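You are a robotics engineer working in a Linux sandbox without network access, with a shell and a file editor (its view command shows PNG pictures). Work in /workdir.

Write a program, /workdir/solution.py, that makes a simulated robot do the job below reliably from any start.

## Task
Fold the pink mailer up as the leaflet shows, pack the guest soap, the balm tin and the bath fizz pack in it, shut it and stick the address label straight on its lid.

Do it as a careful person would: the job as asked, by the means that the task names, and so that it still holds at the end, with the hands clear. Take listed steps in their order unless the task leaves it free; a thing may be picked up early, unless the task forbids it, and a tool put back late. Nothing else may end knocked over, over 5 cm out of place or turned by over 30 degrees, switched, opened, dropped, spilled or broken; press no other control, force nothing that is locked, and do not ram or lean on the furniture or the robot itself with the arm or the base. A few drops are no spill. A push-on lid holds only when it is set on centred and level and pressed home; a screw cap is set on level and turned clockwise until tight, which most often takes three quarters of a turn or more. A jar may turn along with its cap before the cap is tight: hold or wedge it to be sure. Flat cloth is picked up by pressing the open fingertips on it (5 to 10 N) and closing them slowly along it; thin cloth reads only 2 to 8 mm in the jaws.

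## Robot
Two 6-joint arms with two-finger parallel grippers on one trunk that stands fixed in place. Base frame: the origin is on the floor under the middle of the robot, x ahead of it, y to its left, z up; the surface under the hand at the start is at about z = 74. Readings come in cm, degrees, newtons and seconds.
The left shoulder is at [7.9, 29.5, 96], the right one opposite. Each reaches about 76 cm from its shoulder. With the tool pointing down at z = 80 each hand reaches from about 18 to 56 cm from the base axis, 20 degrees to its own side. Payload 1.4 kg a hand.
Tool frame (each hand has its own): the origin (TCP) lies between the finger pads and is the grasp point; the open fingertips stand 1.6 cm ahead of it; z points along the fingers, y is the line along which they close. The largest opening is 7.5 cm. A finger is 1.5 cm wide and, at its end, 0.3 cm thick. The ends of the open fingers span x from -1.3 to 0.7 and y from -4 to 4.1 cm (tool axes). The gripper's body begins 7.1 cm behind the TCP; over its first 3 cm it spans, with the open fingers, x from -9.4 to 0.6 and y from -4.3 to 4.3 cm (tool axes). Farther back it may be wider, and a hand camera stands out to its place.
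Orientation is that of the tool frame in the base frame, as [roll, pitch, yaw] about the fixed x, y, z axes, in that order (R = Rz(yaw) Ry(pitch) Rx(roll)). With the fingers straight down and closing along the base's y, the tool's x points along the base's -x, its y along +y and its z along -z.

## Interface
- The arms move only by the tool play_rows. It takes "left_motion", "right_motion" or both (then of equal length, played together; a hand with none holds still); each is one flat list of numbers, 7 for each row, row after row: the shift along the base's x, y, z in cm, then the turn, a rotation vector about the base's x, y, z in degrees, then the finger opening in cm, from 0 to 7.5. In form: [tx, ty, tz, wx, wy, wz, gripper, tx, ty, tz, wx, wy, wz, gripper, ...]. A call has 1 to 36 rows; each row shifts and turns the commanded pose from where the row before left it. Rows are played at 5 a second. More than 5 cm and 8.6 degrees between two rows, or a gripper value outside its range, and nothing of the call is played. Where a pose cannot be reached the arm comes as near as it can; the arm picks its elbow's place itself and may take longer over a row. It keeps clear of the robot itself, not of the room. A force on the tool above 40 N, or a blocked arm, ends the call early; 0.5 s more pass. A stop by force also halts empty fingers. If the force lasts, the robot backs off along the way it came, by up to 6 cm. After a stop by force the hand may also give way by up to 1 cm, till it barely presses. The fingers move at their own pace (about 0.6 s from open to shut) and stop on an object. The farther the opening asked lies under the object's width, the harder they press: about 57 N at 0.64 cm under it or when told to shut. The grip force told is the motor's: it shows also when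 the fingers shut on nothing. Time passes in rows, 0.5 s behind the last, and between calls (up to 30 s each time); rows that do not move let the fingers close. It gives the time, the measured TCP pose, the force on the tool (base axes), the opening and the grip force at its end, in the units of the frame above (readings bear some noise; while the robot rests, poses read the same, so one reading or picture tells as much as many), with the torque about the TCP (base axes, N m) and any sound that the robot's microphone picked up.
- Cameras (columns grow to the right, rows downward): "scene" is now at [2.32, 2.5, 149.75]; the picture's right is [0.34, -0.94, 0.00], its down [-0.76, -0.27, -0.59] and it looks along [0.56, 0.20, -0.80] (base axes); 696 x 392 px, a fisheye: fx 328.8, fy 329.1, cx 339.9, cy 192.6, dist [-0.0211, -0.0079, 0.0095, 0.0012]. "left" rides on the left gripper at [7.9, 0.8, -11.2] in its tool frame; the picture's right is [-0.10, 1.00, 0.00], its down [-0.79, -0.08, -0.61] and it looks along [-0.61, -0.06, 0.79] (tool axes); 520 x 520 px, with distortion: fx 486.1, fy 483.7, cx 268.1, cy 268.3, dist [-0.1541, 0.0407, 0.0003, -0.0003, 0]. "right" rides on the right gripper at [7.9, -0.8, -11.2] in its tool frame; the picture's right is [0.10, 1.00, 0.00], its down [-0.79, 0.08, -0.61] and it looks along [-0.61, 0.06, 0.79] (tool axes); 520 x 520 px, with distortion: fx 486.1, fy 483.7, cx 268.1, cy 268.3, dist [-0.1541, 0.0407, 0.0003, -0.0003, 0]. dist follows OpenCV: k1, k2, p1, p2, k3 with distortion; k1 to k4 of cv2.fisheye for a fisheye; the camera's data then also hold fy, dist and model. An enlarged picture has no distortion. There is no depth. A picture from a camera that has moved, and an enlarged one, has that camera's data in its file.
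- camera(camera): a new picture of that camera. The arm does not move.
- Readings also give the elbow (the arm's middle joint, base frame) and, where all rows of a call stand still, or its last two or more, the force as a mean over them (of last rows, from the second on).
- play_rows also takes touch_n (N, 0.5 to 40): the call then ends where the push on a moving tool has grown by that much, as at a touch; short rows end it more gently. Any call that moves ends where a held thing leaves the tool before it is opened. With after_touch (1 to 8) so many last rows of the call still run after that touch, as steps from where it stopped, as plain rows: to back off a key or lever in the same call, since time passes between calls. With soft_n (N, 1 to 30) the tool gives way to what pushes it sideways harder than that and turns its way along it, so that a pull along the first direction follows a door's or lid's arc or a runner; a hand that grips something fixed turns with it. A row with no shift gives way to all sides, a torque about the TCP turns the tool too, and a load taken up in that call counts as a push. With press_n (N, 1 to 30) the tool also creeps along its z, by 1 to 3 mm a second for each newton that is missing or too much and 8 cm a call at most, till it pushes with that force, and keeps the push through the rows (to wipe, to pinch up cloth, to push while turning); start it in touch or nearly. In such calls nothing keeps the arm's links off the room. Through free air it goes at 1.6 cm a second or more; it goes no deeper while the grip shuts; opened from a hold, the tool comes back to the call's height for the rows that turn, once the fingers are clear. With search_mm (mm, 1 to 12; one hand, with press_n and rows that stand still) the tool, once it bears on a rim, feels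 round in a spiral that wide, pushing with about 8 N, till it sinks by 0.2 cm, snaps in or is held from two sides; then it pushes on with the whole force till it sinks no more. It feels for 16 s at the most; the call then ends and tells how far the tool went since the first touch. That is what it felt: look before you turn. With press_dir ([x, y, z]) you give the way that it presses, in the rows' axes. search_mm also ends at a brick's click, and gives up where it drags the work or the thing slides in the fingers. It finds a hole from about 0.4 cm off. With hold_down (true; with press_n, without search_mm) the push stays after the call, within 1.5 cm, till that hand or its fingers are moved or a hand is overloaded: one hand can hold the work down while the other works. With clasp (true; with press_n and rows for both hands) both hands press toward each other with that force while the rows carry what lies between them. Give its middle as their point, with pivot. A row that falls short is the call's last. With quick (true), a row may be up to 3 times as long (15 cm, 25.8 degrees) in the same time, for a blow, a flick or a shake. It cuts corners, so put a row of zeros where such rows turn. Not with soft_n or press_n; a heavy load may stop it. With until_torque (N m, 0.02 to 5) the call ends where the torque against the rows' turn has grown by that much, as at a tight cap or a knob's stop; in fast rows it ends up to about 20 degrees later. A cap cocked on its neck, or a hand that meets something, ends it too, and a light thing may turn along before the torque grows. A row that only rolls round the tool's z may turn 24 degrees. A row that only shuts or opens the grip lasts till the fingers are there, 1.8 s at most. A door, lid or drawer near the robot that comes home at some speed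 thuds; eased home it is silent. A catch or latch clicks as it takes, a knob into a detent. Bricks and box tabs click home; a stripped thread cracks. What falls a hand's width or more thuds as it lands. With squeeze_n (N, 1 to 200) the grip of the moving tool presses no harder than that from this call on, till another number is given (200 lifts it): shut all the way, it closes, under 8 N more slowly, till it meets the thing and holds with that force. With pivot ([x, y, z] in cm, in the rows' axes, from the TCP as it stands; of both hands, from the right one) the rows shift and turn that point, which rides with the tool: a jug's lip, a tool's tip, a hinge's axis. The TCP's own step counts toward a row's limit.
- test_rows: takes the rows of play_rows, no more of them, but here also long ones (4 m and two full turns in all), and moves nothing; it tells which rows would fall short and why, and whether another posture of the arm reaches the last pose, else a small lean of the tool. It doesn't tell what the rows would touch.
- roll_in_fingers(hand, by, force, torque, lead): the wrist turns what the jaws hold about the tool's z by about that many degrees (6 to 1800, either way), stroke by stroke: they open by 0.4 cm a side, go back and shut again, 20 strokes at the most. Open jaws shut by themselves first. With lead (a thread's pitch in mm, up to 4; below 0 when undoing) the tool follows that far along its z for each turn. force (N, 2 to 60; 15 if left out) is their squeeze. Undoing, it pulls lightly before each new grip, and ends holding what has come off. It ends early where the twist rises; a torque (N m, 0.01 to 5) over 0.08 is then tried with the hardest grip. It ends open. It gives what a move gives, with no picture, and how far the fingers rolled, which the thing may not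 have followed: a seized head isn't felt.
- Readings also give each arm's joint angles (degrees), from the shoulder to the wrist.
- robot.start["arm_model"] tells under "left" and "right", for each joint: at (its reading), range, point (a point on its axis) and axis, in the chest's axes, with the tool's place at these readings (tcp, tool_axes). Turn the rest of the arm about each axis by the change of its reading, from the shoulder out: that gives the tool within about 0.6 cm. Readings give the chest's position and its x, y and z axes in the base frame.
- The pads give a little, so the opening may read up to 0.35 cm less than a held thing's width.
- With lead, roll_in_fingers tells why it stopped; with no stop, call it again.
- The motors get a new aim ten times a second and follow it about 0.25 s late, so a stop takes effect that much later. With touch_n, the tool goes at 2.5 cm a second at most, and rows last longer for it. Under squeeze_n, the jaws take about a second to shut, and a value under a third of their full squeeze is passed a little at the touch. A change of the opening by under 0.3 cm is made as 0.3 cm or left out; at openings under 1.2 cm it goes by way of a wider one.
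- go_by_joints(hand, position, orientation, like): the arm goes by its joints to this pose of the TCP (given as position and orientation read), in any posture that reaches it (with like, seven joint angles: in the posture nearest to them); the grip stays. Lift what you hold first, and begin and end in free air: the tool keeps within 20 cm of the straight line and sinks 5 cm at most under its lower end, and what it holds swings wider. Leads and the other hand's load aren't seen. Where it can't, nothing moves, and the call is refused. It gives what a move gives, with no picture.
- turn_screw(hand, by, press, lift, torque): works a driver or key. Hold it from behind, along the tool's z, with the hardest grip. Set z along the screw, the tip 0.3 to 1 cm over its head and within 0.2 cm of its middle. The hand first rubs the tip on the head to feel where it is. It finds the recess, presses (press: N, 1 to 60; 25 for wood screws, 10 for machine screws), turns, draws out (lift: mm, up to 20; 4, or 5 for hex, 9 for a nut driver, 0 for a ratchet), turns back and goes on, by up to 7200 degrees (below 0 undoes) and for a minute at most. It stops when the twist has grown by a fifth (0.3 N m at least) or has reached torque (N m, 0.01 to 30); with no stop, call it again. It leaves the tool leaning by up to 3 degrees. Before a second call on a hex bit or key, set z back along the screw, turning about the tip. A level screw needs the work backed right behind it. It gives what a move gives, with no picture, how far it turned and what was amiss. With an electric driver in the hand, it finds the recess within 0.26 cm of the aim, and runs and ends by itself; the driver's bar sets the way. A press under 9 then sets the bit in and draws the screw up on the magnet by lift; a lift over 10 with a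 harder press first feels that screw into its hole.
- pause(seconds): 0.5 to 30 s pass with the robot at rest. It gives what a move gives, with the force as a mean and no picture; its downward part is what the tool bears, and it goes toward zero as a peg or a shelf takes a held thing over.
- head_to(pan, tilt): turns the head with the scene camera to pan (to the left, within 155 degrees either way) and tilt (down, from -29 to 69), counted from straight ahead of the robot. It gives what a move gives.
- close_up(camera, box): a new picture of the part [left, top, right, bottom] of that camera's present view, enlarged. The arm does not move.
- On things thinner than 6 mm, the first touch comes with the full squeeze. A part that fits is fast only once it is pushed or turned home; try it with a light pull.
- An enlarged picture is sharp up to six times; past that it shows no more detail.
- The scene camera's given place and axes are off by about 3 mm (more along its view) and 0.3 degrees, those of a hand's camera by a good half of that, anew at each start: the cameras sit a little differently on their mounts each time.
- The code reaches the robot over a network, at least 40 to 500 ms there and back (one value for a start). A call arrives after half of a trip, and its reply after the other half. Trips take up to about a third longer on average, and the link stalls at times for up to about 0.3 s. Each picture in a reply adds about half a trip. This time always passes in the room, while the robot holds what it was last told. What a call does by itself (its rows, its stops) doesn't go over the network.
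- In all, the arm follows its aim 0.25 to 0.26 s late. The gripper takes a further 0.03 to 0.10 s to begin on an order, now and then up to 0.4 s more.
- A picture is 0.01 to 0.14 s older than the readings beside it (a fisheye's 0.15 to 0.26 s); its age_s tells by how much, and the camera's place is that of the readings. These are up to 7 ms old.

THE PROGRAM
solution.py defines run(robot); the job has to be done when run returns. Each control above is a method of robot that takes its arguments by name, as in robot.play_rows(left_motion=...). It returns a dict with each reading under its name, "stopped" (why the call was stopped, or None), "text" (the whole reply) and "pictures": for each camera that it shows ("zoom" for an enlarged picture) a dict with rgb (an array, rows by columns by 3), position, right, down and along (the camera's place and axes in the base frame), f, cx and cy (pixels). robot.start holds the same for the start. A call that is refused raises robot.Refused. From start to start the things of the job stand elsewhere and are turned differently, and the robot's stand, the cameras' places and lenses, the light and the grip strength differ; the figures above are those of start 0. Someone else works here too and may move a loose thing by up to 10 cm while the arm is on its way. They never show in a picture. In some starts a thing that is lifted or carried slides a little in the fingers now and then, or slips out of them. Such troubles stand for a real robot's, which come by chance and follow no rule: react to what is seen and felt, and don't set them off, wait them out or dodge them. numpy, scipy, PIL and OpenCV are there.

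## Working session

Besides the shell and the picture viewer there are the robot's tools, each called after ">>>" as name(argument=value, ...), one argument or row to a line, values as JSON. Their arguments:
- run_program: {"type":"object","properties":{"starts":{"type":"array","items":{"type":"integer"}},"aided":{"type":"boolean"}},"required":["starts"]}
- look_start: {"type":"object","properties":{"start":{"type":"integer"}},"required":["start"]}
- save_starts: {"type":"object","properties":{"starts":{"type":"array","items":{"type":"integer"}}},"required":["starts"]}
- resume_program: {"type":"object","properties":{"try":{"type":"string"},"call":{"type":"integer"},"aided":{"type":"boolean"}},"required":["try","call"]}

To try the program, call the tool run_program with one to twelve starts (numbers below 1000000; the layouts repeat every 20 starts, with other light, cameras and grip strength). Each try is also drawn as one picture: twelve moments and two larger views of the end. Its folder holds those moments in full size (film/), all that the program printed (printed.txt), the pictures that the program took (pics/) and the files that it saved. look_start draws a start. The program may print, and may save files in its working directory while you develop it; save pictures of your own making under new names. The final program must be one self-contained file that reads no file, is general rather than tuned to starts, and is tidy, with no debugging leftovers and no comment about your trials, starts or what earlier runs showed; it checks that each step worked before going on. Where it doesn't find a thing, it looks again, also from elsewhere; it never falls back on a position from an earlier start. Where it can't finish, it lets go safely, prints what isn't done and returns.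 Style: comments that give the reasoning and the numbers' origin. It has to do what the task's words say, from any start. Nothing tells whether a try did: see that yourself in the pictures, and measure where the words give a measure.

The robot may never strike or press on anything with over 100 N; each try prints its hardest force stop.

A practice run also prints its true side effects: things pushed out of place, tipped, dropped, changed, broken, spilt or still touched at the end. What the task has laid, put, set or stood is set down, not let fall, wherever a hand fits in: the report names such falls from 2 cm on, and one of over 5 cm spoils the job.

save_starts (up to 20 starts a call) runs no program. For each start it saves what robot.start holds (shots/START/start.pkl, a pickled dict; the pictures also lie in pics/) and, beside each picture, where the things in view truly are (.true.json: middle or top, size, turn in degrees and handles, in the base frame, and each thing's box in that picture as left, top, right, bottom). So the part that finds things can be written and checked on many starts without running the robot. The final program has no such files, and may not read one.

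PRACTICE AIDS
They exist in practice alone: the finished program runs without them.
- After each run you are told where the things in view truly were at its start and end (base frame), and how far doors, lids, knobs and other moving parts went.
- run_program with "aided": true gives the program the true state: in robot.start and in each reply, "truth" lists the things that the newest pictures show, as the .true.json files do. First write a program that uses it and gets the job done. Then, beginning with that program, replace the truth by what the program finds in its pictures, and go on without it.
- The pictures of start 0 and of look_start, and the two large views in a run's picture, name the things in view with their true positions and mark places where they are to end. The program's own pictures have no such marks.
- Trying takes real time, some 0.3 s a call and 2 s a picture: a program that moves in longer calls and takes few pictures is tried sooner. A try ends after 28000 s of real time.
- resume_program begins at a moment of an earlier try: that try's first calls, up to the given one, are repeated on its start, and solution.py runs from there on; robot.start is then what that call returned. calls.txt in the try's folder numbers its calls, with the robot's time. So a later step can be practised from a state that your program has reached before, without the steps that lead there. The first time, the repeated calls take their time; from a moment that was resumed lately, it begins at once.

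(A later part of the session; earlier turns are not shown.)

```bash
cd /workdir && cat dev/d_move.py
```

```text
# ---- Moving ----------------------------------------------------------------------------------------------------------------------------------------

TIP = np.array([0, 0, 1.6])
OPEN = 7.5
# N m for each degree that a joint lags behind its aim, from the force readings against that lag.
STIFFNESS = np.radians([80, 80, 80, 10, 10, 10])


class Push:
    """An item of a path: the force (base axes) that a point of the tool is to exert from there on."""

    def __init__(self, force=(0, 0, 0), point=TIP):
        self.force, self.point = np.r_[force, np.subtract(point, TIP)], point


class Pace:
    """An item of a path: the fingertips' speed (cm/s) from there on. With swing the arm finds its own way round obstacles."""

    def __init__(self, speed, swing=False):
        self.speed, self.swing = speed, swing


TRAVEL, CARRY, BRISK, STEADY, SLOW = Pace(22, swing=True), Pace(15, swing=True), Pace(12), Pace(6), Pace(3)


class Failed(Exception):
    """A step did not work."""


def tool(p, R, point=TIP):
    """The TCP pose that puts a point of the tool at p."""
    return pose(R, np.asarray(p, float) - R @ point)


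def rows_needed(hand, a, b, speed):
    """At 5 rows a second, for fingertips that go at that speed (cm/s); no joint turns by more than 7 degrees a row."""
    way = np.linalg.norm(apply(fk(hand, b), TIP) - apply(fk(hand, a), TIP))
    return int(np.ceil(max(way / speed * 5, abs(b - a).max() / min(7, speed * 1.2)) - 1e-6))


def straight(hand, start, end, count):
    """Joint angles that take the fingertips along a straight line."""
    a, b = (fk(hand, q) @ pose(p=TIP) for q in (start, end))
    line = np.linspace(start, end, count + 1)[1:]
    for k in range(count - 1):
        q, margin = ik(hand, blend(a, b, (k + 1) / count) @ pose(p=-TIP))
        if margin > 0 and abs(q - line[k]).max() < 45:
            line[k] = q
    return line


def slack(q, way):
    """How far the joints stand off their readings: shoulder and wrist sag with their level reach, and the unloaded joints have play."""
    upper, fore, hand = np.cos(np.radians([90 - q[1], q[1] + q[2] - 90 - FORE_BEND, q[1] + q[2] + q[3] - 90]))
    return np.array([0, 0.33 * upper + 0.2 * fore, 0, 1.4 * hand, 0, 0]) - way * (0.13, 0.1, 0, 0, 0.15, 0.13)


class Arm:
    """One arm: q, grip and push are what is wanted, sent is the commanded pose, way is the side (-1 to 1) toward which each joint last moved. The
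    errors of joints (offset), shoulder (stand) and camera (mount) and the joints' lags (bias, friction) are found by calibrating."""

    spring, carried, adrift = np.zeros(6), (), False

    def __init__(self, hand, reply):
        self.hand = hand
        self.sent = read_pose(hand, reply)
        self.q = ik(hand, self.sent)[0]
        self.grip = OPEN
        self.offset, self.stand, self.mount = np.zeros(6), np.eye(4), np.eye(4)
        self.way = np.zeros(6)
        self.friction = np.array([0.35, 1.5, 1.0, 1.0, 0.9, 0.65])
        self.bias = np.array([0, -0.3, 0.1, -0.2, 0, 0])
        self.push = Push().force
        self.note(reply)

    def note(self, reply):
        self.read = read_pose(self.hand, reply)
        self.q_read = ik(self.hand, self.read)[0]
        self.width, self.squeeze, self.joints = (reply[self.hand + key] for key in ("_width", "_gripper_force", "_joint angles"))

    def motors(self, q):
        """The readings at which the real arm puts its tool where the ideal one does at q."""
        q = ik(self.hand, inv(self.stand) @ fk(self.hand, q))[0]
        return q - self.offset - slack(q, self.way)

    @property
    def goal(self):
        return fk(self.hand, self.q)

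    @property
    def now(self):
        """Where the tool really is."""
        return self.stand @ fk(self.hand, self.q_read + self.offset + slack(self.q_read, self.way))

    @property
    def parts(self):
        return arm_parts(self.hand, ik(self.hand, self.now)[0], self.width)

    @property
    def aimed_parts(self):
        """The arm as it is commanded: the robot checks that against itself, though a push keeps the real arm short of it."""
        return arm_parts(self.hand, self.motors(self.q) + self.yielding(self.q, self.push), self.grip)

    def yielding(self, q, push):
        """By how many degrees the joints give way under a push."""
        return jacobian(self.hand, q, TIP + push[3:])[:3].T @ push[:3] / STIFFNESS

    def command(self, q, push):
        """The pose to command: each joint is aimed past q by its friction and by what the push makes it yield. A lasting hard push eases the
        friction."""
        spring = self.yielding(q, push)
        turn = spring - self.spring if np.allclose(q, self.q) else q - self.q
        self.way = 0.5 * self.way if push[2] < -6 and np.allclose(turn, 0) else np.clip(self.way + turn / 0.15, -1, 1)
        self.q, self.push, self.spring = q, push, spring
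        aimed = np.clip(self.motors(q) + self.bias + self.friction * self.way + spring, LOW + 0.3, HIGH - 0.3)
        return fk(self.hand, aimed)


class Rig:
    """The robot: its moves, pictures and calibration."""

    def __init__(self, robot):
        self.robot = robot
        self.arm = {hand: Arm(hand, robot.start) for hand in HANDS}
        self.table, self.scene_mount, self.elbow_room = 74.0, np.eye(4), 1.8
        self.clicks, self.rolled, self.laid, self.guise = 0, (), frozenset(), {name: name for name in BODIES}
        self.box = self.board = self.head = self.holder = self.label_held = None
        self.angles, self.things, self.places, self.wood = dict.fromkeys(PANELS, 0.0), {}, {}, {}

    def call(self, name, **arguments):
        try:
            reply = getattr(self.robot, name)(**arguments)
        except self.robot.Refused as why:
            raise Failed(f"{name} was refused: {why}") from why
        self.clicks += sum(line.count("click") for line in reply["text"].splitlines() if line.startswith("heard"))
        if "left_position" in reply:
            for arm in self.arm.values():
                arm.note(reply)
        return reply

    def sampled(self, hand, path, speed, swing):
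        """Joint angles, opening and push, one for each row, along a path. Its items are poses, openings, pushes
        and paces; those in one tuple are reached together."""
        arm = self.arm[hand]
        q, grip, push, out = arm.q, arm.grip, arm.push, []
        for item in path:
            end, width, force, n = q, grip, push, 0
            for goal in item if isinstance(item, tuple) else [item]:
                if isinstance(goal, Pace):
                    speed, swing = goal.speed, goal.swing
                elif isinstance(goal, Push):
                    force = goal.force
                    n = max(n, 1, np.linalg.norm((force - push)[:3]) / 6)
                elif np.isscalar(goal):
                    width, n = goal, max(n, 1)
                else:
                    end, margin = ik(hand, goal)
                    if margin < -2.5:
                        raise Failed(f"the {hand} hand cannot reach {goal[:3, 3].round(1)}")
            if swing and end is not q:
                corners = self.route(hand, q, end, max(grip, width))
                line = np.concatenate([np.linspace(a, b, rows_needed(hand, a, b, speed) + 1)[1:] for a, b in zip(corners, corners[1:])])
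            else:
                line = straight(hand, q, end, max(int(np.ceil(n)), rows_needed(hand, q, end, speed)))
            for k, step in enumerate(line):
                t = (k + 1) / len(line)
                out.append((step, grip + t * (width - grip), push + t * (force - push)))
            q, grip, push = end, width, force
        return out

    def obstacles(self, hand):
        other = self.arm[OTHER[hand]]
        card = list(panel_bodies(self.box, self.angles).values()) if self.box is not None else []
        return [*TRUNK, block((0, 99), (-99, 99), (60, self.table)), *card, *self.things.values(), *arm_parts(other.hand, other.q, other.grip)]

    def route(self, hand, start, end, width):
        """Corners of a way through free air, in joint angles: the direct one, or else ever wider detours and variations of the best so far,
        till one is clear."""
        fences, rng = Fences(self.obstacles(hand)), np.random.default_rng(0)

        def room(q):
            return fences.gaps(arm_parts(hand, q, width) + [apply(fk(hand, q), body) for body in self.arm[hand].carried])

        # Each part keeps 2 cm from each obstacle, or the gap that it has at the way's ends.
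        needed, best = np.minimum(2, np.minimum(room(start), room(end))) - 0.3, (-np.inf, None)
        for count in range(240):
            if count > 40 and count % 2 and len(best[1]) > 2:
                spread, stops = 4, best[1][1:-1]
            else:
                spread, stops = 2 + count / 16, [start + t * (end - start) for t in sorted(rng.random(2 if count else 0))]
            corners = [start, end]
            for stop in stops:
                via, margin = ik(hand, pose(p=spread * (rng.normal(size=3) * 0.6 + 0.4 * Z)) @ fk(hand, stop))
                corners[-1:] = [via, end] if margin > 2 else [end]
            worst = np.inf
            for q in rng.permutation(np.concatenate([np.linspace(a, b, rows_needed(hand, a, b, 9) + 2) for a, b in zip(corners, corners[1:])])):
                worst = min(worst, (room(q) - needed).min())
                if worst < best[0]:
                    break
            else:
                best = worst, corners
                if worst >= 0:
                    break
        if best[0] < 0: G = np.array([room(q) - needed for q in np.concatenate([np.linspace(a, b, 20) for a, b in zip(best[1], best[1][1:])])]); k, i, j = np.unravel_index(G.argmin(), G.shape); print('   route', hand, round(best[0], 1), f'{k}/{len(G)} part {i}', (['trunk'] * 3 + ['table'] + list(PANELS) + list(self.things) + ['arm'] * 20)[j], needed[i, j].round(1), fk(hand, start)[:3, 3].round(), fk(hand, end)[:3, 3].round())  #dev
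        return best[1]

    def move(self, paths, speed=6.0, swing=False, rest=1, **options):
        """Play paths ({hand: items}) together, then rest for some rows. Openings under 1.2 cm would go by way of a wider one, so they mean shut."""
        steps, rows = {hand: self.sampled(hand, path, speed, swing) for hand, path in paths.items()}, []
        for hand in paths:
            if self.arm[hand].adrift:
                self.command_anew(hand, self.arm[hand].read)
        for k in range(max(map(len, steps.values())) + rest):
            rows.append({})
            for hand, step in steps.items():
                arm = self.arm[hand]
                q, arm.grip, push = step[min(k, len(step) - 1)]
                rows[-1][hand] = arm.command(q, push), arm.grip * (arm.grip >= 1.2)
            self.dev_check({hand: (0, T) for hand, (T, _) in rows[-1].items()})  #dev
        self.play(rows, **options)

    def short_steps(self, rows):
        """The rows, with others put between them where a step is over the limit of 5 cm or 8.6 degrees."""
        before, out = {hand: arm.sent for hand, arm in self.arm.items()}, []
        for row in rows:
            parts = 1 + int(max((np.linalg.norm(between(before[hand], T).reshape(2, 3), axis=1) / (4.9, 8.5)).max() for hand, (T, _) in row.items()))
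            out += [{hand: (blend(before[hand], T, (n + 1) / parts), width) for hand, (T, width) in row.items()} for n in range(parts)]
            before = {hand: T for hand, (T, _) in row.items()}
        return out

    def play(self, rows, **options):
        """Send rows ({hand: (commanded pose, opening)}). A call that ends early leaves the commanded poses unknown, so they are set anew."""
        while rows:
            rows = self.short_steps(rows)
            count = -(-len(rows) // -(-len(rows) // 36))
            motions = {hand + "_motion": [] for hand in rows[0]}
            for row in rows[:count]:
                for hand, (T, width) in row.items():
                    motions[hand + "_motion"] += [*between(self.arm[hand].sent, T).tolist(), float(width)]
                    self.arm[hand].sent = T
            reply = self.call("play_rows", **motions, **options)
            short = re.search(r"\(row (\d+): ([^;]*); short by ([\d.]+) cm", reply["text"])
            gave = re.search(r"stopped in row (\d+).*the held thing left", reply["text"])
            # A joint has just grazed its stop: carry on from that row.
            if short and not reply["stopped"] and "meet" not in short[2] and float(short[3]) < 0.3:
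                count = int(short[1])
                for hand, (T, _) in rows[count - 1].items():
                    self.command_anew(hand, T)
            elif reply["stopped"] or "out of reach" in reply["text"]:
                wanted = {hand: (arm.sent, arm.grip) for hand, arm in self.arm.items()}
                for hand, arm in self.arm.items():
                    self.command_anew(hand, arm.read)
                if not gave or any(len(arm.carried) for arm in self.arm.values()):
                    for arm in self.arm.values():
                        arm.q, arm.way, arm.push = ik(arm.hand, arm.now)[0], np.zeros(6), Push().force
                    # Where the robot shies at its own body, later plans leave it more room.
                    self.elbow_room += 0.5 * ("the robot's body" in reply["text"])
                    raise Failed("a move ended early: " + str(reply["stopped"] or short and short[2]))
                # A flap that gives way between the jaws is taken for a dropped thing: carry on from that row.
                count = min(count, int(gave[1]))
                self.play([wanted | rows[count - 1]])
            rows = rows[count:]

    def command_anew(self, hand, T):
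        """Rows are relative, so an absolute move to about the present pose ties the commanded pose down. In a tight spot the robot refuses that,
        and it is made up for before a later move."""
        arm = self.arm[hand]
        arm.sent, arm.adrift = T, False
        try:
            self.call("go_by_joints", hand=hand, position=T[:3, 3].tolist(), like=list(arm.joints),
                      orientation=Rot.from_matrix(T[:3, :3]).as_euler("xyz", degrees=True).tolist())
        except Failed:
            arm.sent, arm.adrift = arm.read, True

    def go(self, hand, *path, **how):
        self.move({hand: path}, **how)

    def zoom(self, middle, radius):
        """An enlarged scene picture of a ball of that radius."""
        spokes = np.array([self.scene.T[:3, k] * s for k in (0, 1) for s in (1, -1)])
        px = self.scene.project(np.asarray(middle) + radius * spokes)
        size = np.array(self.scene.rgb.shape[1::-1])
        box = np.r_[np.clip(px.min(0), 0, size - 20), np.clip(px.max(0), 20, size)]
        view = View(self.call("close_up", camera="scene", box=[int(b) for b in box])["pictures"]["zoom"])
        view.T = view.T @ self.scene_mount
        return view

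    def overview(self, pan=0, tilt=58):
        if self.head != (pan, tilt):
            self.head = pan, tilt
            self.call("head_to", pan=pan, tilt=tilt)
            self.call("pause", seconds=0.5)
        self.scene = View(self.call("camera", camera="scene")["pictures"]["scene"])
        self.scene.T = self.scene.T @ self.scene_mount
        return self.scene

    def hand_view(self, hand):
        arm = self.arm[hand]
        view = View(self.call("camera", camera=hand)["pictures"][hand])
        view.on_tool = inv(arm.read) @ view.T
        view.T = arm.now @ view.on_tool @ arm.mount
        return view

    def park(self, *hands):
        """Beside the shoulders the hands hide nothing and leave each other room."""
        places = {hand: pose(aim(SIDE[hand] * 40, 0), (25, SIDE[hand] * 46, 98)) for hand in hands}
        paths = {hand: [T] for hand, T in places.items() if not np.allclose(T, self.arm[hand].goal)}
        if paths:
            self.move(paths, speed=20, swing=True)

    def calibrate(self):
        """Find the flat blank, and view it with each hand's camera in six attitudes that spread over the wrist's range. Each view refines the errors
        of arms and cameras; the joints' lags in these moves give their friction."""
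        self.park(*HANDS)
        self.scene_mount = np.eye(4)
        for pan, tilt in ((0, 58), (15, 50), (-15, 50), (0, 66)):
            blank = search_blank(self.overview(pan, tilt), self.table)
            if blank is not None:
                break
        else:
            raise Failed("the mailer was not found")
        view = self.zoom(apply(blank, (6, 0, 0)), 24)
        above = Sighting(view, inv(view.T) @ blank, (25, 12, 6, 4, 3))
        self.wood, sights = {"scene": above.wood}, []
        for hand, arm in self.arm.items():
            s, lags = SIDE[hand], []
            middle = apply(blank, (3, 0, 0))
            bearing = np.degrees(np.arctan2(middle[1] - 30 * s, middle[0] - 6))
            for turn, tilt, roll, distance in ((0, 20, 85, 32), (-50, 35, 100, 26), (-30, 12, 20, 31),
                                               (0, 5, -10, 26), (40, 30, -110, 31), (-40, 30, -50, 27)):
                R = aim(bearing + s * turn, tilt, s * roll)
                # The camera's place and line of sight in tool axes are those of the robot's description.
                T = tool(middle, R, np.array([7.9, 0, -11.2]) + distance * np.array([-0.61, 0, 0.79]))
                T[2, 3] = max(T[2, 3], self.table + 11)
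                T[0, 3] = max(T[0, 3], 33)
                while ik(hand, T)[1] < 6 and ik(hand, T)[0][2] < 70:
                    T[:3, 3] -= rot(Z, bearing) @ X
                if ik(hand, T)[1] < 3:
                    continue
                self.go(hand, T, speed=20, swing=True, rest=3)
                view = self.hand_view(hand)
                sight = Sighting(view, inv(view.T) @ blank, (60, 40, 25, 15, 8, 5, 4))
                lags.append((arm.way, ik(hand, arm.sent)[0] - arm.q_read))
                print(hand, sight.good, len(sight.points), arm.q.round())  #dev
                if sight.good:
                    sights.append((arm, arm.q_read, arm.way, view.on_tool, sight))
                    blank = self.adjust(blank, above, sights)
                    self.wood[hand] = sight.wood
            way, lag = np.array(lags).transpose(1, 2, 0)
            for j in range(6):
                A = np.r_[np.c_[np.ones(way.shape[1]), way[j]], np.eye(2)]
                arm.bias[j], arm.friction[j] = np.linalg.lstsq(A, np.r_[lag[j], arm.bias[j], arm.friction[j]], rcond=None)[0]
            self.park(hand)
        self.box = blank
        self.overview()
        return self.look() < 1.5 and all(sum(sight[0] is arm for sight in sights) >= 3 for arm in self.arm.values())

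    def adjust(self, blank, above, sights):
        """Fit the blank's place, the table's height and the errors of arms and cameras so that all sightings agree. Gives the blank's place."""
        def weights(sight):
            return np.linalg.cholesky(np.linalg.inv(np.linalg.inv(sight.information) + np.diag(np.repeat((0.04, 0.08), 3) ** 2))).T

        def offset(A, B):
            D = inv(A) @ B
            return np.r_[D[:3, 3], rotvec(D[:3, :3])]

        def adopt(x):
            for arm, y in zip(self.arm.values(), x[10:].reshape(2, -1)):
                shoulder = pose(p=(6, 30 * SIDE[arm.hand], 96))
                arm.offset, arm.mount, arm.stand = y[:6], nudge(y[6:12]), shoulder @ nudge(np.r_[y[12:], 0]) @ inv(shoulder)
            self.table, self.scene_mount = 74 + x[2], nudge(x[4:10])
            return level(blank[0, 3] + x[0], blank[1, 3] + x[1], self.table, yaw_of(blank) + x[3])

        def misfit(x):
            place = adopt(x)
            cameras = [above.view.T @ self.scene_mount]
            cameras += [arm.stand @ fk(arm.hand, q + arm.offset + slack(q, way)) @ on_tool @ arm.mount for arm, q, way, on_tool, _ in sights]
            errors = np.concatenate([W @ offset(sight.blank, inv(camera) @ place) for camera, (sight, W) in zip(cameras, weighted)])
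            return np.r_[x / spread, errors / (1 + (errors / 3) ** 2) ** 0.25]

        # Likely sizes of the errors, after the robot's description: joints, camera mount, shoulder; then blank, scene camera, both arms.
        per_arm = [0.6, 0.35, 0.2, 1.7, 1.6, 2.2] + [0.17, 0.17, 0.25] + [0.13] * 3 + [0.43] * 3 + [0.7] * 2
        spread = np.array([3, 3, 0.1, 5] + [0.25, 0.25, 0.4] + [0.25] * 3 + 2 * per_arm)
        weighted = [(sight, weights(sight)) for sight in [above] + [sight[-1] for sight in sights]]
        fit = least_squares(misfit, 0 * spread, x_scale=spread, ftol=1e-4)
        self.dev_fit = fit.x, fit.fun[44:].std()  #dev
        return adopt(fit.x)
```

```bash
cd /workdir && sed -n 1,340p dev/e_job.py
```

```text
# ---- The steps -------------------------------------------------------------------------------------------------------------------------------------

# The middle of the pads in tool axes.
PAD = np.array([-0.5, 0, 0.3])
# The moment (N cm) that bends 1 cm of crease, from the force readings.
CREASE = 1.35
# For each gift: u and v of its place, which leaves room for the fingers and for the tuck behind the front wall; how far before its middle it is
# gripped; and the hand's lean, which keeps the fingers off the lid and the front wall.
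BERTHS = {"guest soap": (2.6, -2.2, 0.9, 44), "bath fizz pack": (0.5, 3.6, 0.7, 34), TIN: (-1.7, -2.2, 0, 28)}
# A hold on a side wall (u, z, lean) that is over the gifts and clear of a folded wing.
BEFORE_WING = -1.5, 4.4, 44
# As on the leaflet: the long side from front to back, 2 cm right of the lid's middle.
LABEL_SPOT = pose(p=(0, -1.9, 5.4))


def cosd(deg):
    return np.cos(np.radians(deg))


def sind(deg):
    return np.sin(np.radians(deg))


def jaws(camera, lean=0, roll=0):
    """Tool axes: from fingers straight down with the camera toward that heading, the hand leans to the camera's side
    (the pads keep their planes) and rolls to the left of it (one fingertip rises over the other)."""
    return rot(Z, camera) @ rot(X, -roll) @ rot(Y, lean) @ np.diag([1., -1, -1])


def fingertip(R, toward, width):
    """The lowest corner of the fingertip that lies toward a direction, on its pad."""
    return np.array([-np.clip(4 * R[2, 0], -0.6, 0.6), np.sign(R[:, 1] @ toward) * width / 2, 1.6])


def side_panels(hand):
    return hand + " outer", hand + " top", hand + " inner"


def raised(T, by):
    return pose(p=by * Z) @ T


def label_grip(side, turn):
    """The tool's place on the flat label, turned from its length, with the camera to one side."""
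    return tool((-3, 0, 0), rot(Z, turn) @ np.c_[side * Y, side * Z, X])


def pitched(grip, pitch):
    """The same grip with the label's end bent up."""
    return about((-3, 0, 0), Y, pitch) @ grip


class Steps(Watch):
    """The single steps. Their places follow from the panels' outlines, with about 1 cm of clearance for the arms' errors."""

    def expect(self, condition, complaint):
        if not condition:
            raise Failed(complaint)

    def at(self, p, R, point=TIP):
        """The TCP pose for a place and tool axes that are given in the mailer's frame."""
        return self.box @ tool(p, R, point)

    def land(self, hand, T, width, push):
        """Set the fingertips down at T. The last 6 mm are made by the push alone, so that it comes out right wherever they touch."""
        rise = jacobian(hand, ik(hand, T)[0], TIP + push.force[3:])[2]
        hover = Push(0.006 / (rise @ np.radians(rise / STIFFNESS)) * Z, TIP + push.force[3:])
        self.approach(hand, (raised(T, 7), width))
        self.go(hand, BRISK, (raised(T, 0.7), hover), SLOW, T, width, Push(), push)

    def hold(self, hand, u, v, R, force, against=0):
        """Pin the base to the table with shut fingertips; 20 N keep it there while a crease is bent."""
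        point, self.holder = fingertip(R, X, 0), hand
        self.land(hand, self.at((u, v, CARD), R, point), 0, Push(self.box[:3, :3] @ (-against, 0, -force), point))

    def grasp(self, hand, what, thinnest, thickest, rest=3, **how):
        self.go(hand, 0, rest=rest, **how)
        self.expect(thinnest <= self.arm[hand].width <= thickest, f"the {what} is not in the fingers")

    def let_go(self, hand, *path):
        """Take the push off where the hand really is, so that it does not flick the card, and leave."""
        now = self.arm[hand].now
        self.go(hand, (raised(now, 0.3), Push()), BRISK, raised(now, 2), *path)

    def follow(self, hand, path, stride=1.5, limit=5.0, short=0.4):
        """Push along a path of (pose, opening, push). The wrist yields by about 1 cm for each newton, so the hand goes
        by strides from where it has really got to, and adds force, up to a limit, while it lags. It may end so many cm short."""
        arm = self.arm[hand]
        spots = np.array([apply(T, push.point) for T, _, push in path])
        run = np.r_[0, np.cumsum(np.linalg.norm(np.diff(spots, axis=0), axis=1))]
        aimed, extra, last = 0, 0.0, len(path) - 1
        for _ in range(5 + int(1.6 * run[-1] / stride)):
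            T, width, push = path[aimed]
            along = unit(push.force[:3])
            self.go(hand, (T, width, Push(push.force[:3] + extra * along, push.point)), speed=8, rest=0)
            tip = apply(arm.now, push.point)
            reached = np.linalg.norm(spots - tip, axis=1).argmin()
            lag = (spots[aimed] - tip) @ along
            if aimed == last and (lag < short or extra > 2):
                return
            extra = np.clip((extra if lag > 0.2 else min(extra, extra / 2)) + lag, -0.8 * np.linalg.norm(push.force[:3]), limit)
            aimed = max(aimed, min(last, np.searchsorted(run, run[reached] + stride)))

    def drag(self, goal, spots, heading):
        """Both hands press on the flat blank and slide it toward goal. It clings to the table as much as to the fingertips,
        so it follows only 60% of their way; after 8 cm they would leave their panels."""
        starts = apply(self.box, [(*spot, CARD) for spot in spots])
        whole = np.linalg.norm(apply(goal @ inv(self.box), starts) - starts, axis=1).max()
        goal, paths = blend(self.box, goal, 1 / np.ceil(whole / 8)), {}
        for hand, start, end in zip(HANDS, starts, apply(goal @ inv(self.box), starts)):
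            R, way = jaws(SIDE[hand] * heading, np.interp(start[0], (25, 55), (15, 40))), (end - start) / 0.6
            point = fingertip(R, X, 0)
            self.land(hand, tool(start - 0.2 * way, R, point), 2, Push(-7 * Z, point))
            start[2] = max(start[2], apply(self.arm[hand].now, point)[2])
            paths[hand] = [Pace(max(2, np.linalg.norm(way) / 2)), (tool(start - 0.2 * way, R, point), Push(3.3 * unit(way) - 7 * Z, point)),
                           tool(start + 0.8 * way, R, point)]
        self.move(paths, rest=2)
        self.box = goal
        self.move({hand: [(raised(arm.now, 0.3), Push()), BRISK, raised(arm.now, 7)] for hand, arm in self.arm.items()}, rest=0)
        self.park(*HANDS)
        self.look()

    def lay_back(self, hand, heading, start, end, v):
        """Pinch a cloth at (start, v), lift it and lay it back at (end, v), while the other hand keeps the blank from going along. So far out, the
        hand has to lean nearly flat."""
        def over(u, z, tilt):
            return self.at((u, v, z), aim(heading, tilt), point)

        s, other, point = SIDE[hand], OTHER[hand], fingertip(aim(heading, 46), X, 0)
        self.hold(other, 0, -5 * s, jaws(-100 * s, 36), 18)
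        self.land(hand, over(start, 0.5, 46), 7, Push(-6 * Z, point))
        self.go(hand, *range(6, -1, -1), 0, STEADY, (over(start + 1, 6, 49), Push()), rest=0)
        self.go(hand, STEADY, (over(end, 7, 62), Push(2 * self.box[:3, 0])), (over(end, 4.8, 62), Push()),
                OPEN, OPEN, OPEN, over(end, 12, 62), rest=0)
        self.let_go(other, raised(self.arm[other].now, 7))
        self.park(*HANDS)
        self.look()

    def flick(self, hand, spot, out, R, turns):
        """Crease a flat flap: a fingertip on the table is drawn against the cut edge and takes it up by friction.
        turns gives the angles to reach; its last panel bears the spot."""
        point, panel = fingertip(R, out, 4.2), list(turns)[-1]

        def step(share):
            F = panel_poses({name: share * angle for name, angle in turns.items()})[panel]
            return self.at(apply(F, (*spot, -CARD / 2) - 0.2 * out), R, point), Push((self.box @ F)[:3, :3] @ (share * Z - 5 * out), point)

        T, push = step(0)
        wide = fingertip(R, out, 6.6)
        self.land(hand, self.at((*spot, 0) + out, R, wide), 6.6, Push(-4.5 * Z, wide))
        self.go(hand, (T, 4.2, Push(push.force[:3] - 4.5 * Z, point)), 4.2, rest=0)
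        self.go(hand, Pace(4), push, *map(step, np.linspace(0.12, 1, 8)), rest=2)
        self.go(hand, STEADY, (raised(step(0.85)[0], 1.5), Push()), rest=0)

    def sweep(self, hand, hinge, out, span, attitude, start, end):
        """Fold a raised flap right over: the outer finger's pad raises it by its edge, then the fingertip presses it down.
        For each angle of the flap, attitude gives the tool's axes, the opening and how far the fingertip reaches past the edge."""
        def spoke(angle):
            return out * cosd(angle) + Z * sind(angle)

        def step(angle):
            R, width, overlap = attitude(angle)
            point, length, slope = fingertip(R, out, width), 5.35, 90 - np.degrees(np.arcsin(abs(R[2, 1])))
            square = max(angle, min(80, slope + 10))
            tip = length * spoke(angle) - overlap * spoke(max(angle, slope)) + CARD * angle / 180 * Z
            lever = np.interp(angle, (slope - 10, slope + 10), (length, 3.75)) * cosd(square - angle)
            return self.at(hinge + tip, R, point), width, Push(self.box[:3, :3] @ spoke(square + 90) * CREASE * span / lever, point)

        self.follow(hand, [step(angle) for angle in np.arange(start, end + 1, 2.0)])

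    def fold_back_ear(self, hand):
        """Bend a back ear over to 170 degrees, from where it springs back to upright. It then serves as the mailer's handle."""
        s, other, ear = SIDE[hand], OTHER[hand], hand + " back ear"
        R = jaws(180, 4, -8 * s)
        point = fingertip(R, s * Y, 2.6)
        self.hold(other, 2.8, -7 * s, jaws(-90 * s, 36), 20)
        if self.angles[ear] < 20:
            self.flick(hand, (8, s * 13.8), s * Y, R, {ear: 70})
        self.go(hand, TRAVEL, (self.at((8, s * 14.7, 7.3), R, point), 2.6), STEADY, self.at((8, s * 14.7, 0.8), R, point), rest=0)
        self.sweep(hand, (8.0, s * 8.48, 0), s * Y, 4.85, lambda angle: (R, 2.6, np.interp(angle, (20, 45, 90), (1.3, 2.2, 1.6))), 22, 170)
        self.let_go(hand, raised(self.arm[hand].goal, 8))
        self.angles[ear] = 92
        self.let_go(other, self.at((1.5, -9 * s, 9), jaws(-100 * s, 25)))
        self.park(*HANDS)
        self.look(ear)

    def stroke(self, hand, place, stay=False):
        """The hand takes its upright back ear, turns the back wall up with it as far as the hand can lean, and sets the mailer down at place. With
        stay it keeps holding the wall upright; else it eases the wall back to where the crease rests."""
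        start, wall, ear, arm = self.box, self.angles["back"], hand + " back ear", self.arm[hand]

        def ear_pose(box, angle):
            return box @ panel_poses({"back": angle, ear: 90})[ear]

        def grasp(lean):
            return self.at(apply(ear_pose(np.eye(4), wall), (min(8.7, 7.4 + wall / 25), 12.4 * SIDE[hand], 0)), jaws(180, lean), PAD)

        def carried(angle, height, share=1):
            # While the wall is low, it reaches far back with lid and tuck (21 cm), so the mailer keeps short of its place.
            short = pose(p=21 * min(0, cosd(36) - cosd(angle)) * X) @ place
            return raised(ear_pose(blend(start, short, min(1, share)), angle) @ grip, height)

        def swung(swing, beyond=0):
            return place @ pose(p=beyond * X) @ about((5.65, 8.48 * SIDE[hand], 0), Z, swing * SIDE[hand])

        def upright(angle, *swing):
            return ear_pose(swung(*swing), angle) @ grip

        lean = max(-12, wall - 48) if stay else -12
        while ik(hand, grasp(lean))[1] < 5 and lean < 15:
            lean += 2
        self.approach(hand, (raised(grasp(lean + 12), 4.5), 3.5))
        self.go(hand, STEADY, raised(grasp(lean + 8), 2), grasp(lean), rest=2)
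        self.grasp(hand, ear, 0.1, 0.6)
        grip = inv(ear_pose(start, wall)) @ arm.now
        top = min(wall + 50 - lean, 86)
        self.go(hand, STEADY, *(carried(angle, 1.0, (angle - wall) / 40) for angle in np.linspace(wall + 5, top, 6)))
        if stay:
            self.box, self.angles["back"], self.holder = swung(-4), 87, hand
            # The ear is a hinge, so a mailer that is carried forward trails askew: going beyond the place and back leaves about 4 degrees.
            # The swing takes up the ear's play and leaves the hand turned outward, clear of the other wrist.
            beyond = np.clip(0.4 * (inv(start) @ place)[0, 3], 0, 3)
            self.go(hand, STEADY, raised(upright(88, 7, beyond), 0.5), raised(upright(90, -5), 0.5),
                    (upright(93, -5), Push(-12 * Z, PAD)), (upright(87, -5), Push(-8 * Z, PAD)))
        else:
            self.angles["back"] = rest = 0.54 * top - 9
            self.go(hand, STEADY, *(carried(angle, 0.5) for angle in np.linspace(top, rest, 4)))
            self.box = arm.goal @ inv(ear_pose(pose(p=0.5 * Z), rest) @ grip)
            self.go(hand, 3.5, raised(arm.goal, 3))
        self.look("back")
        self.expect(not stay or self.angles["back"] > 76, "the ear has turned in the fingers")

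    def lower_back(self, hand):
        """Ease the back wall to its rest before its ear is let go: if it springs back, the lid's swing tips the mailer over."""
        held = inv(self.box) @ self.arm[hand].now
        way = (self.box @ pose(p=-turn / 15 * X) @ about((5.65, 0, 0), Y, turn) @ held for turn in range(9, 46, 9))
        self.go(hand, (self.box @ held, Push()), STEADY, *(T for T in way if ik(hand, T)[1] > 2))
        self.box = self.box @ pose(p=-3 * X)
        self.angles["back"] = 42

    def fold_front(self, hand):
        """A press on the half-raised lid rocks the mailer, so that a finger gets under the front wall. The wall is bent till its ears meet the table,
        and is kept there for some seconds, as a crease sets with time."""
        s, other = SIDE[hand], OTHER[hand]
        leaning, hinge = jaws(-120 * s, 40, 15 * s), np.array([-5.65, 3.7 * s, 0])

        def attitude(angle):
            # The jaws stay 3 cm open, or the wall's edge would jam against the inner finger.
            lean, roll, width, overlap = (np.interp(angle, (20, 50, 95, 135), marks) for marks in
                                          ((14, 14, 24, 34), (29, 29, 22, 22), (5, 5, 3.6, 3.1), (1.3, 2.2, 2.1, 1.6)))
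            return jaws(87 * s, lean, roll * s), width, overlap

        def on_lid(change):
            lid = panel_poses({"back": self.angles["back"] + change})["lid"]
            return self.at(apply(lid, (14.5, -2 * s, CARD / 2)), leaning, fingertip(leaning, X, 0))

        def under(u, z):
            R, width, _ = attitude(0)
            return self.at((u, hinge[1], z), R, fingertip(R, -X, width)), width

        way = self.at((-11, 15 * s, 9), jaws(90 * s, 25, 8 * s)), under(-11.5, 6), STEADY, under(-11.5, 3)
        if self.angles["front"] < 18:
            self.approach(other, (raised(on_lid(20), 5), 0))
            self.go(other, BRISK, on_lid(10), SLOW, on_lid(-13))
            self.go(hand, TRAVEL, *way, under(-9.4, 0.8))
            self.go(other, SLOW, on_lid(5), rest=0)
            self.hold(other, 2.2, -0.3 * s, leaning, 24, 2.5)
        else:
            self.hold(other, 2.2, -0.3 * s, leaning, 24, 2.5)
            self.go(hand, TRAVEL, *way, under(-11.5, 1.2))
        self.sweep(hand, hinge, -X, 17.2, attitude, max(22, self.angles["front"] - 15), 140)
        arm = self.arm[hand]
        for rest in (2, 2, 4, 18):
            self.go(hand, (arm.now, Push(self.box[:3, :3] @ (9, 0, -17), TIP + arm.push[3:])), rest=rest)
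        self.expect(arm.squeeze < 8, "the wall has jammed between the open jaws")
        self.let_go(hand, raised(self.arm[hand].goal, 7))
        self.angles.update({"front": 85, "left front ear": -14, "right front ear": -14})
        self.park(hand)
        self.let_go(other, raised(self.arm[other].now, 9))
        self.park(other)
        self.look("front", "left front ear", "right front ear", "back")

    def fold_front_ear(self, hand):
        """Shut fingertips sweep the ear round its upright crease, almost flat against the wall. The push leaves the wall leaning out a little."""
        s, other = SIDE[hand], OTHER[hand]
        hinge, first, last = np.array([-5.65, s * 8.48, 1.8]), pose(jaws(110 * s, 32, -8 * s)), pose(jaws(100 * s, 45, -6 * s))

        def step(angle):
            spoke, across = np.array([sind(angle), s * cosd(angle), 0]), np.array([cosd(angle), -s * sind(angle), 0])
            R, radius = blend(first, last, np.clip(angle / 160, 0, 1))[:3, :3], np.interp(angle, (40, 110), (4.1, 3.4))
            force = np.interp(angle, (-25, 10), (0.1, 1)) * CREASE * 4.85 / radius
            return self.at(hinge + radius * spoke - 0.7 * across, R), 0, Push(self.box[:3, :3] @ across * force)

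        self.hold(other, -3.6, -4.3 * s, jaws(-100 * s, 30, -2 * s), 22)
        ahead = self.at((-11.3, 12.4 * s, 1.8), first[:3, :3])
        self.go(hand, TRAVEL, (raised(ahead, 6), 0), STEADY, ahead, rest=0)
        self.follow(hand, [step(angle) for angle in np.arange(-25, 177, 3.0)], stride=2.5, limit=2)
        self.angles.update({hand + " front ear": 92, "front": 76})
        self.go(hand, (step(165)[0], Push()), *(step(angle)[0] for angle in (140, 110, 70)), BRISK, raised(step(70)[0], 7))
        self.let_go(other, raised(self.arm[other].now, 9))
        self.park(*HANDS)
        self.look("front", hand + " front ear")

    def stand_front(self, hand):
        """Push the front wall upright: its ears have to stand inside the side walls' creases."""
        s, other = SIDE[hand], OTHER[hand]
        R = jaws(100 * s, 38)
        self.hold(other, -1, -3.5 * s, jaws(-100 * s, 32), 20)
        self.go(hand, TRAVEL, (self.at((-9.5, 6 * s, 9), R), 0), BRISK, self.at((-9.5, 4 * s, 4), R), STEADY,
                (self.at((-6, 4 * s, 4), R), Push(5 * self.box[:3, 0])), rest=4)
        self.go(hand, (self.at((-8.5, 4 * s, 4.3), R), Push()), BRISK, self.at((-8.5, 8 * s, 10), R), rest=0)
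        self.angles["front"] = 87
        self.let_go(other, raised(self.arm[other].now, 9))
        self.park(*HANDS)
        self.look("front")

    def hold_wall(self, hand, u=-0.5, z=2.8, lean=39):
        """Hold the box by a rolled side wall (three layers of card) and press it on the table."""
        T = self.at((u, SIDE[hand] * 8.48, z), jaws(180, lean), PAD)
        self.approach(hand, (raised(T, 6), 3.4))
        self.go(hand, BRISK, T)
        self.grasp(hand, "side wall", 0.5, 1.3)
        self.holder = hand
        self.go(hand, Push(-12 * Z, PAD))
        self.look()

    def leave(self, hand, width=4):
        """Take the push off, open the fingers and rise."""
        arm = self.arm[hand]
        self.go(hand, (arm.now, Push()), width, width, BRISK, reachable(hand, raised(arm.now, 6)), squeeze_n=200)

    def release(self):
        self.leave(self.holder)
        self.park(*HANDS)
        self.look()

    def astride(self, hand, out, z, roll, width, inward=0, up=0):
        """The hand astride its side wall: the inner fingertip's place, the outward roll, the opening and the push. It rolls up to 3 degrees more
```

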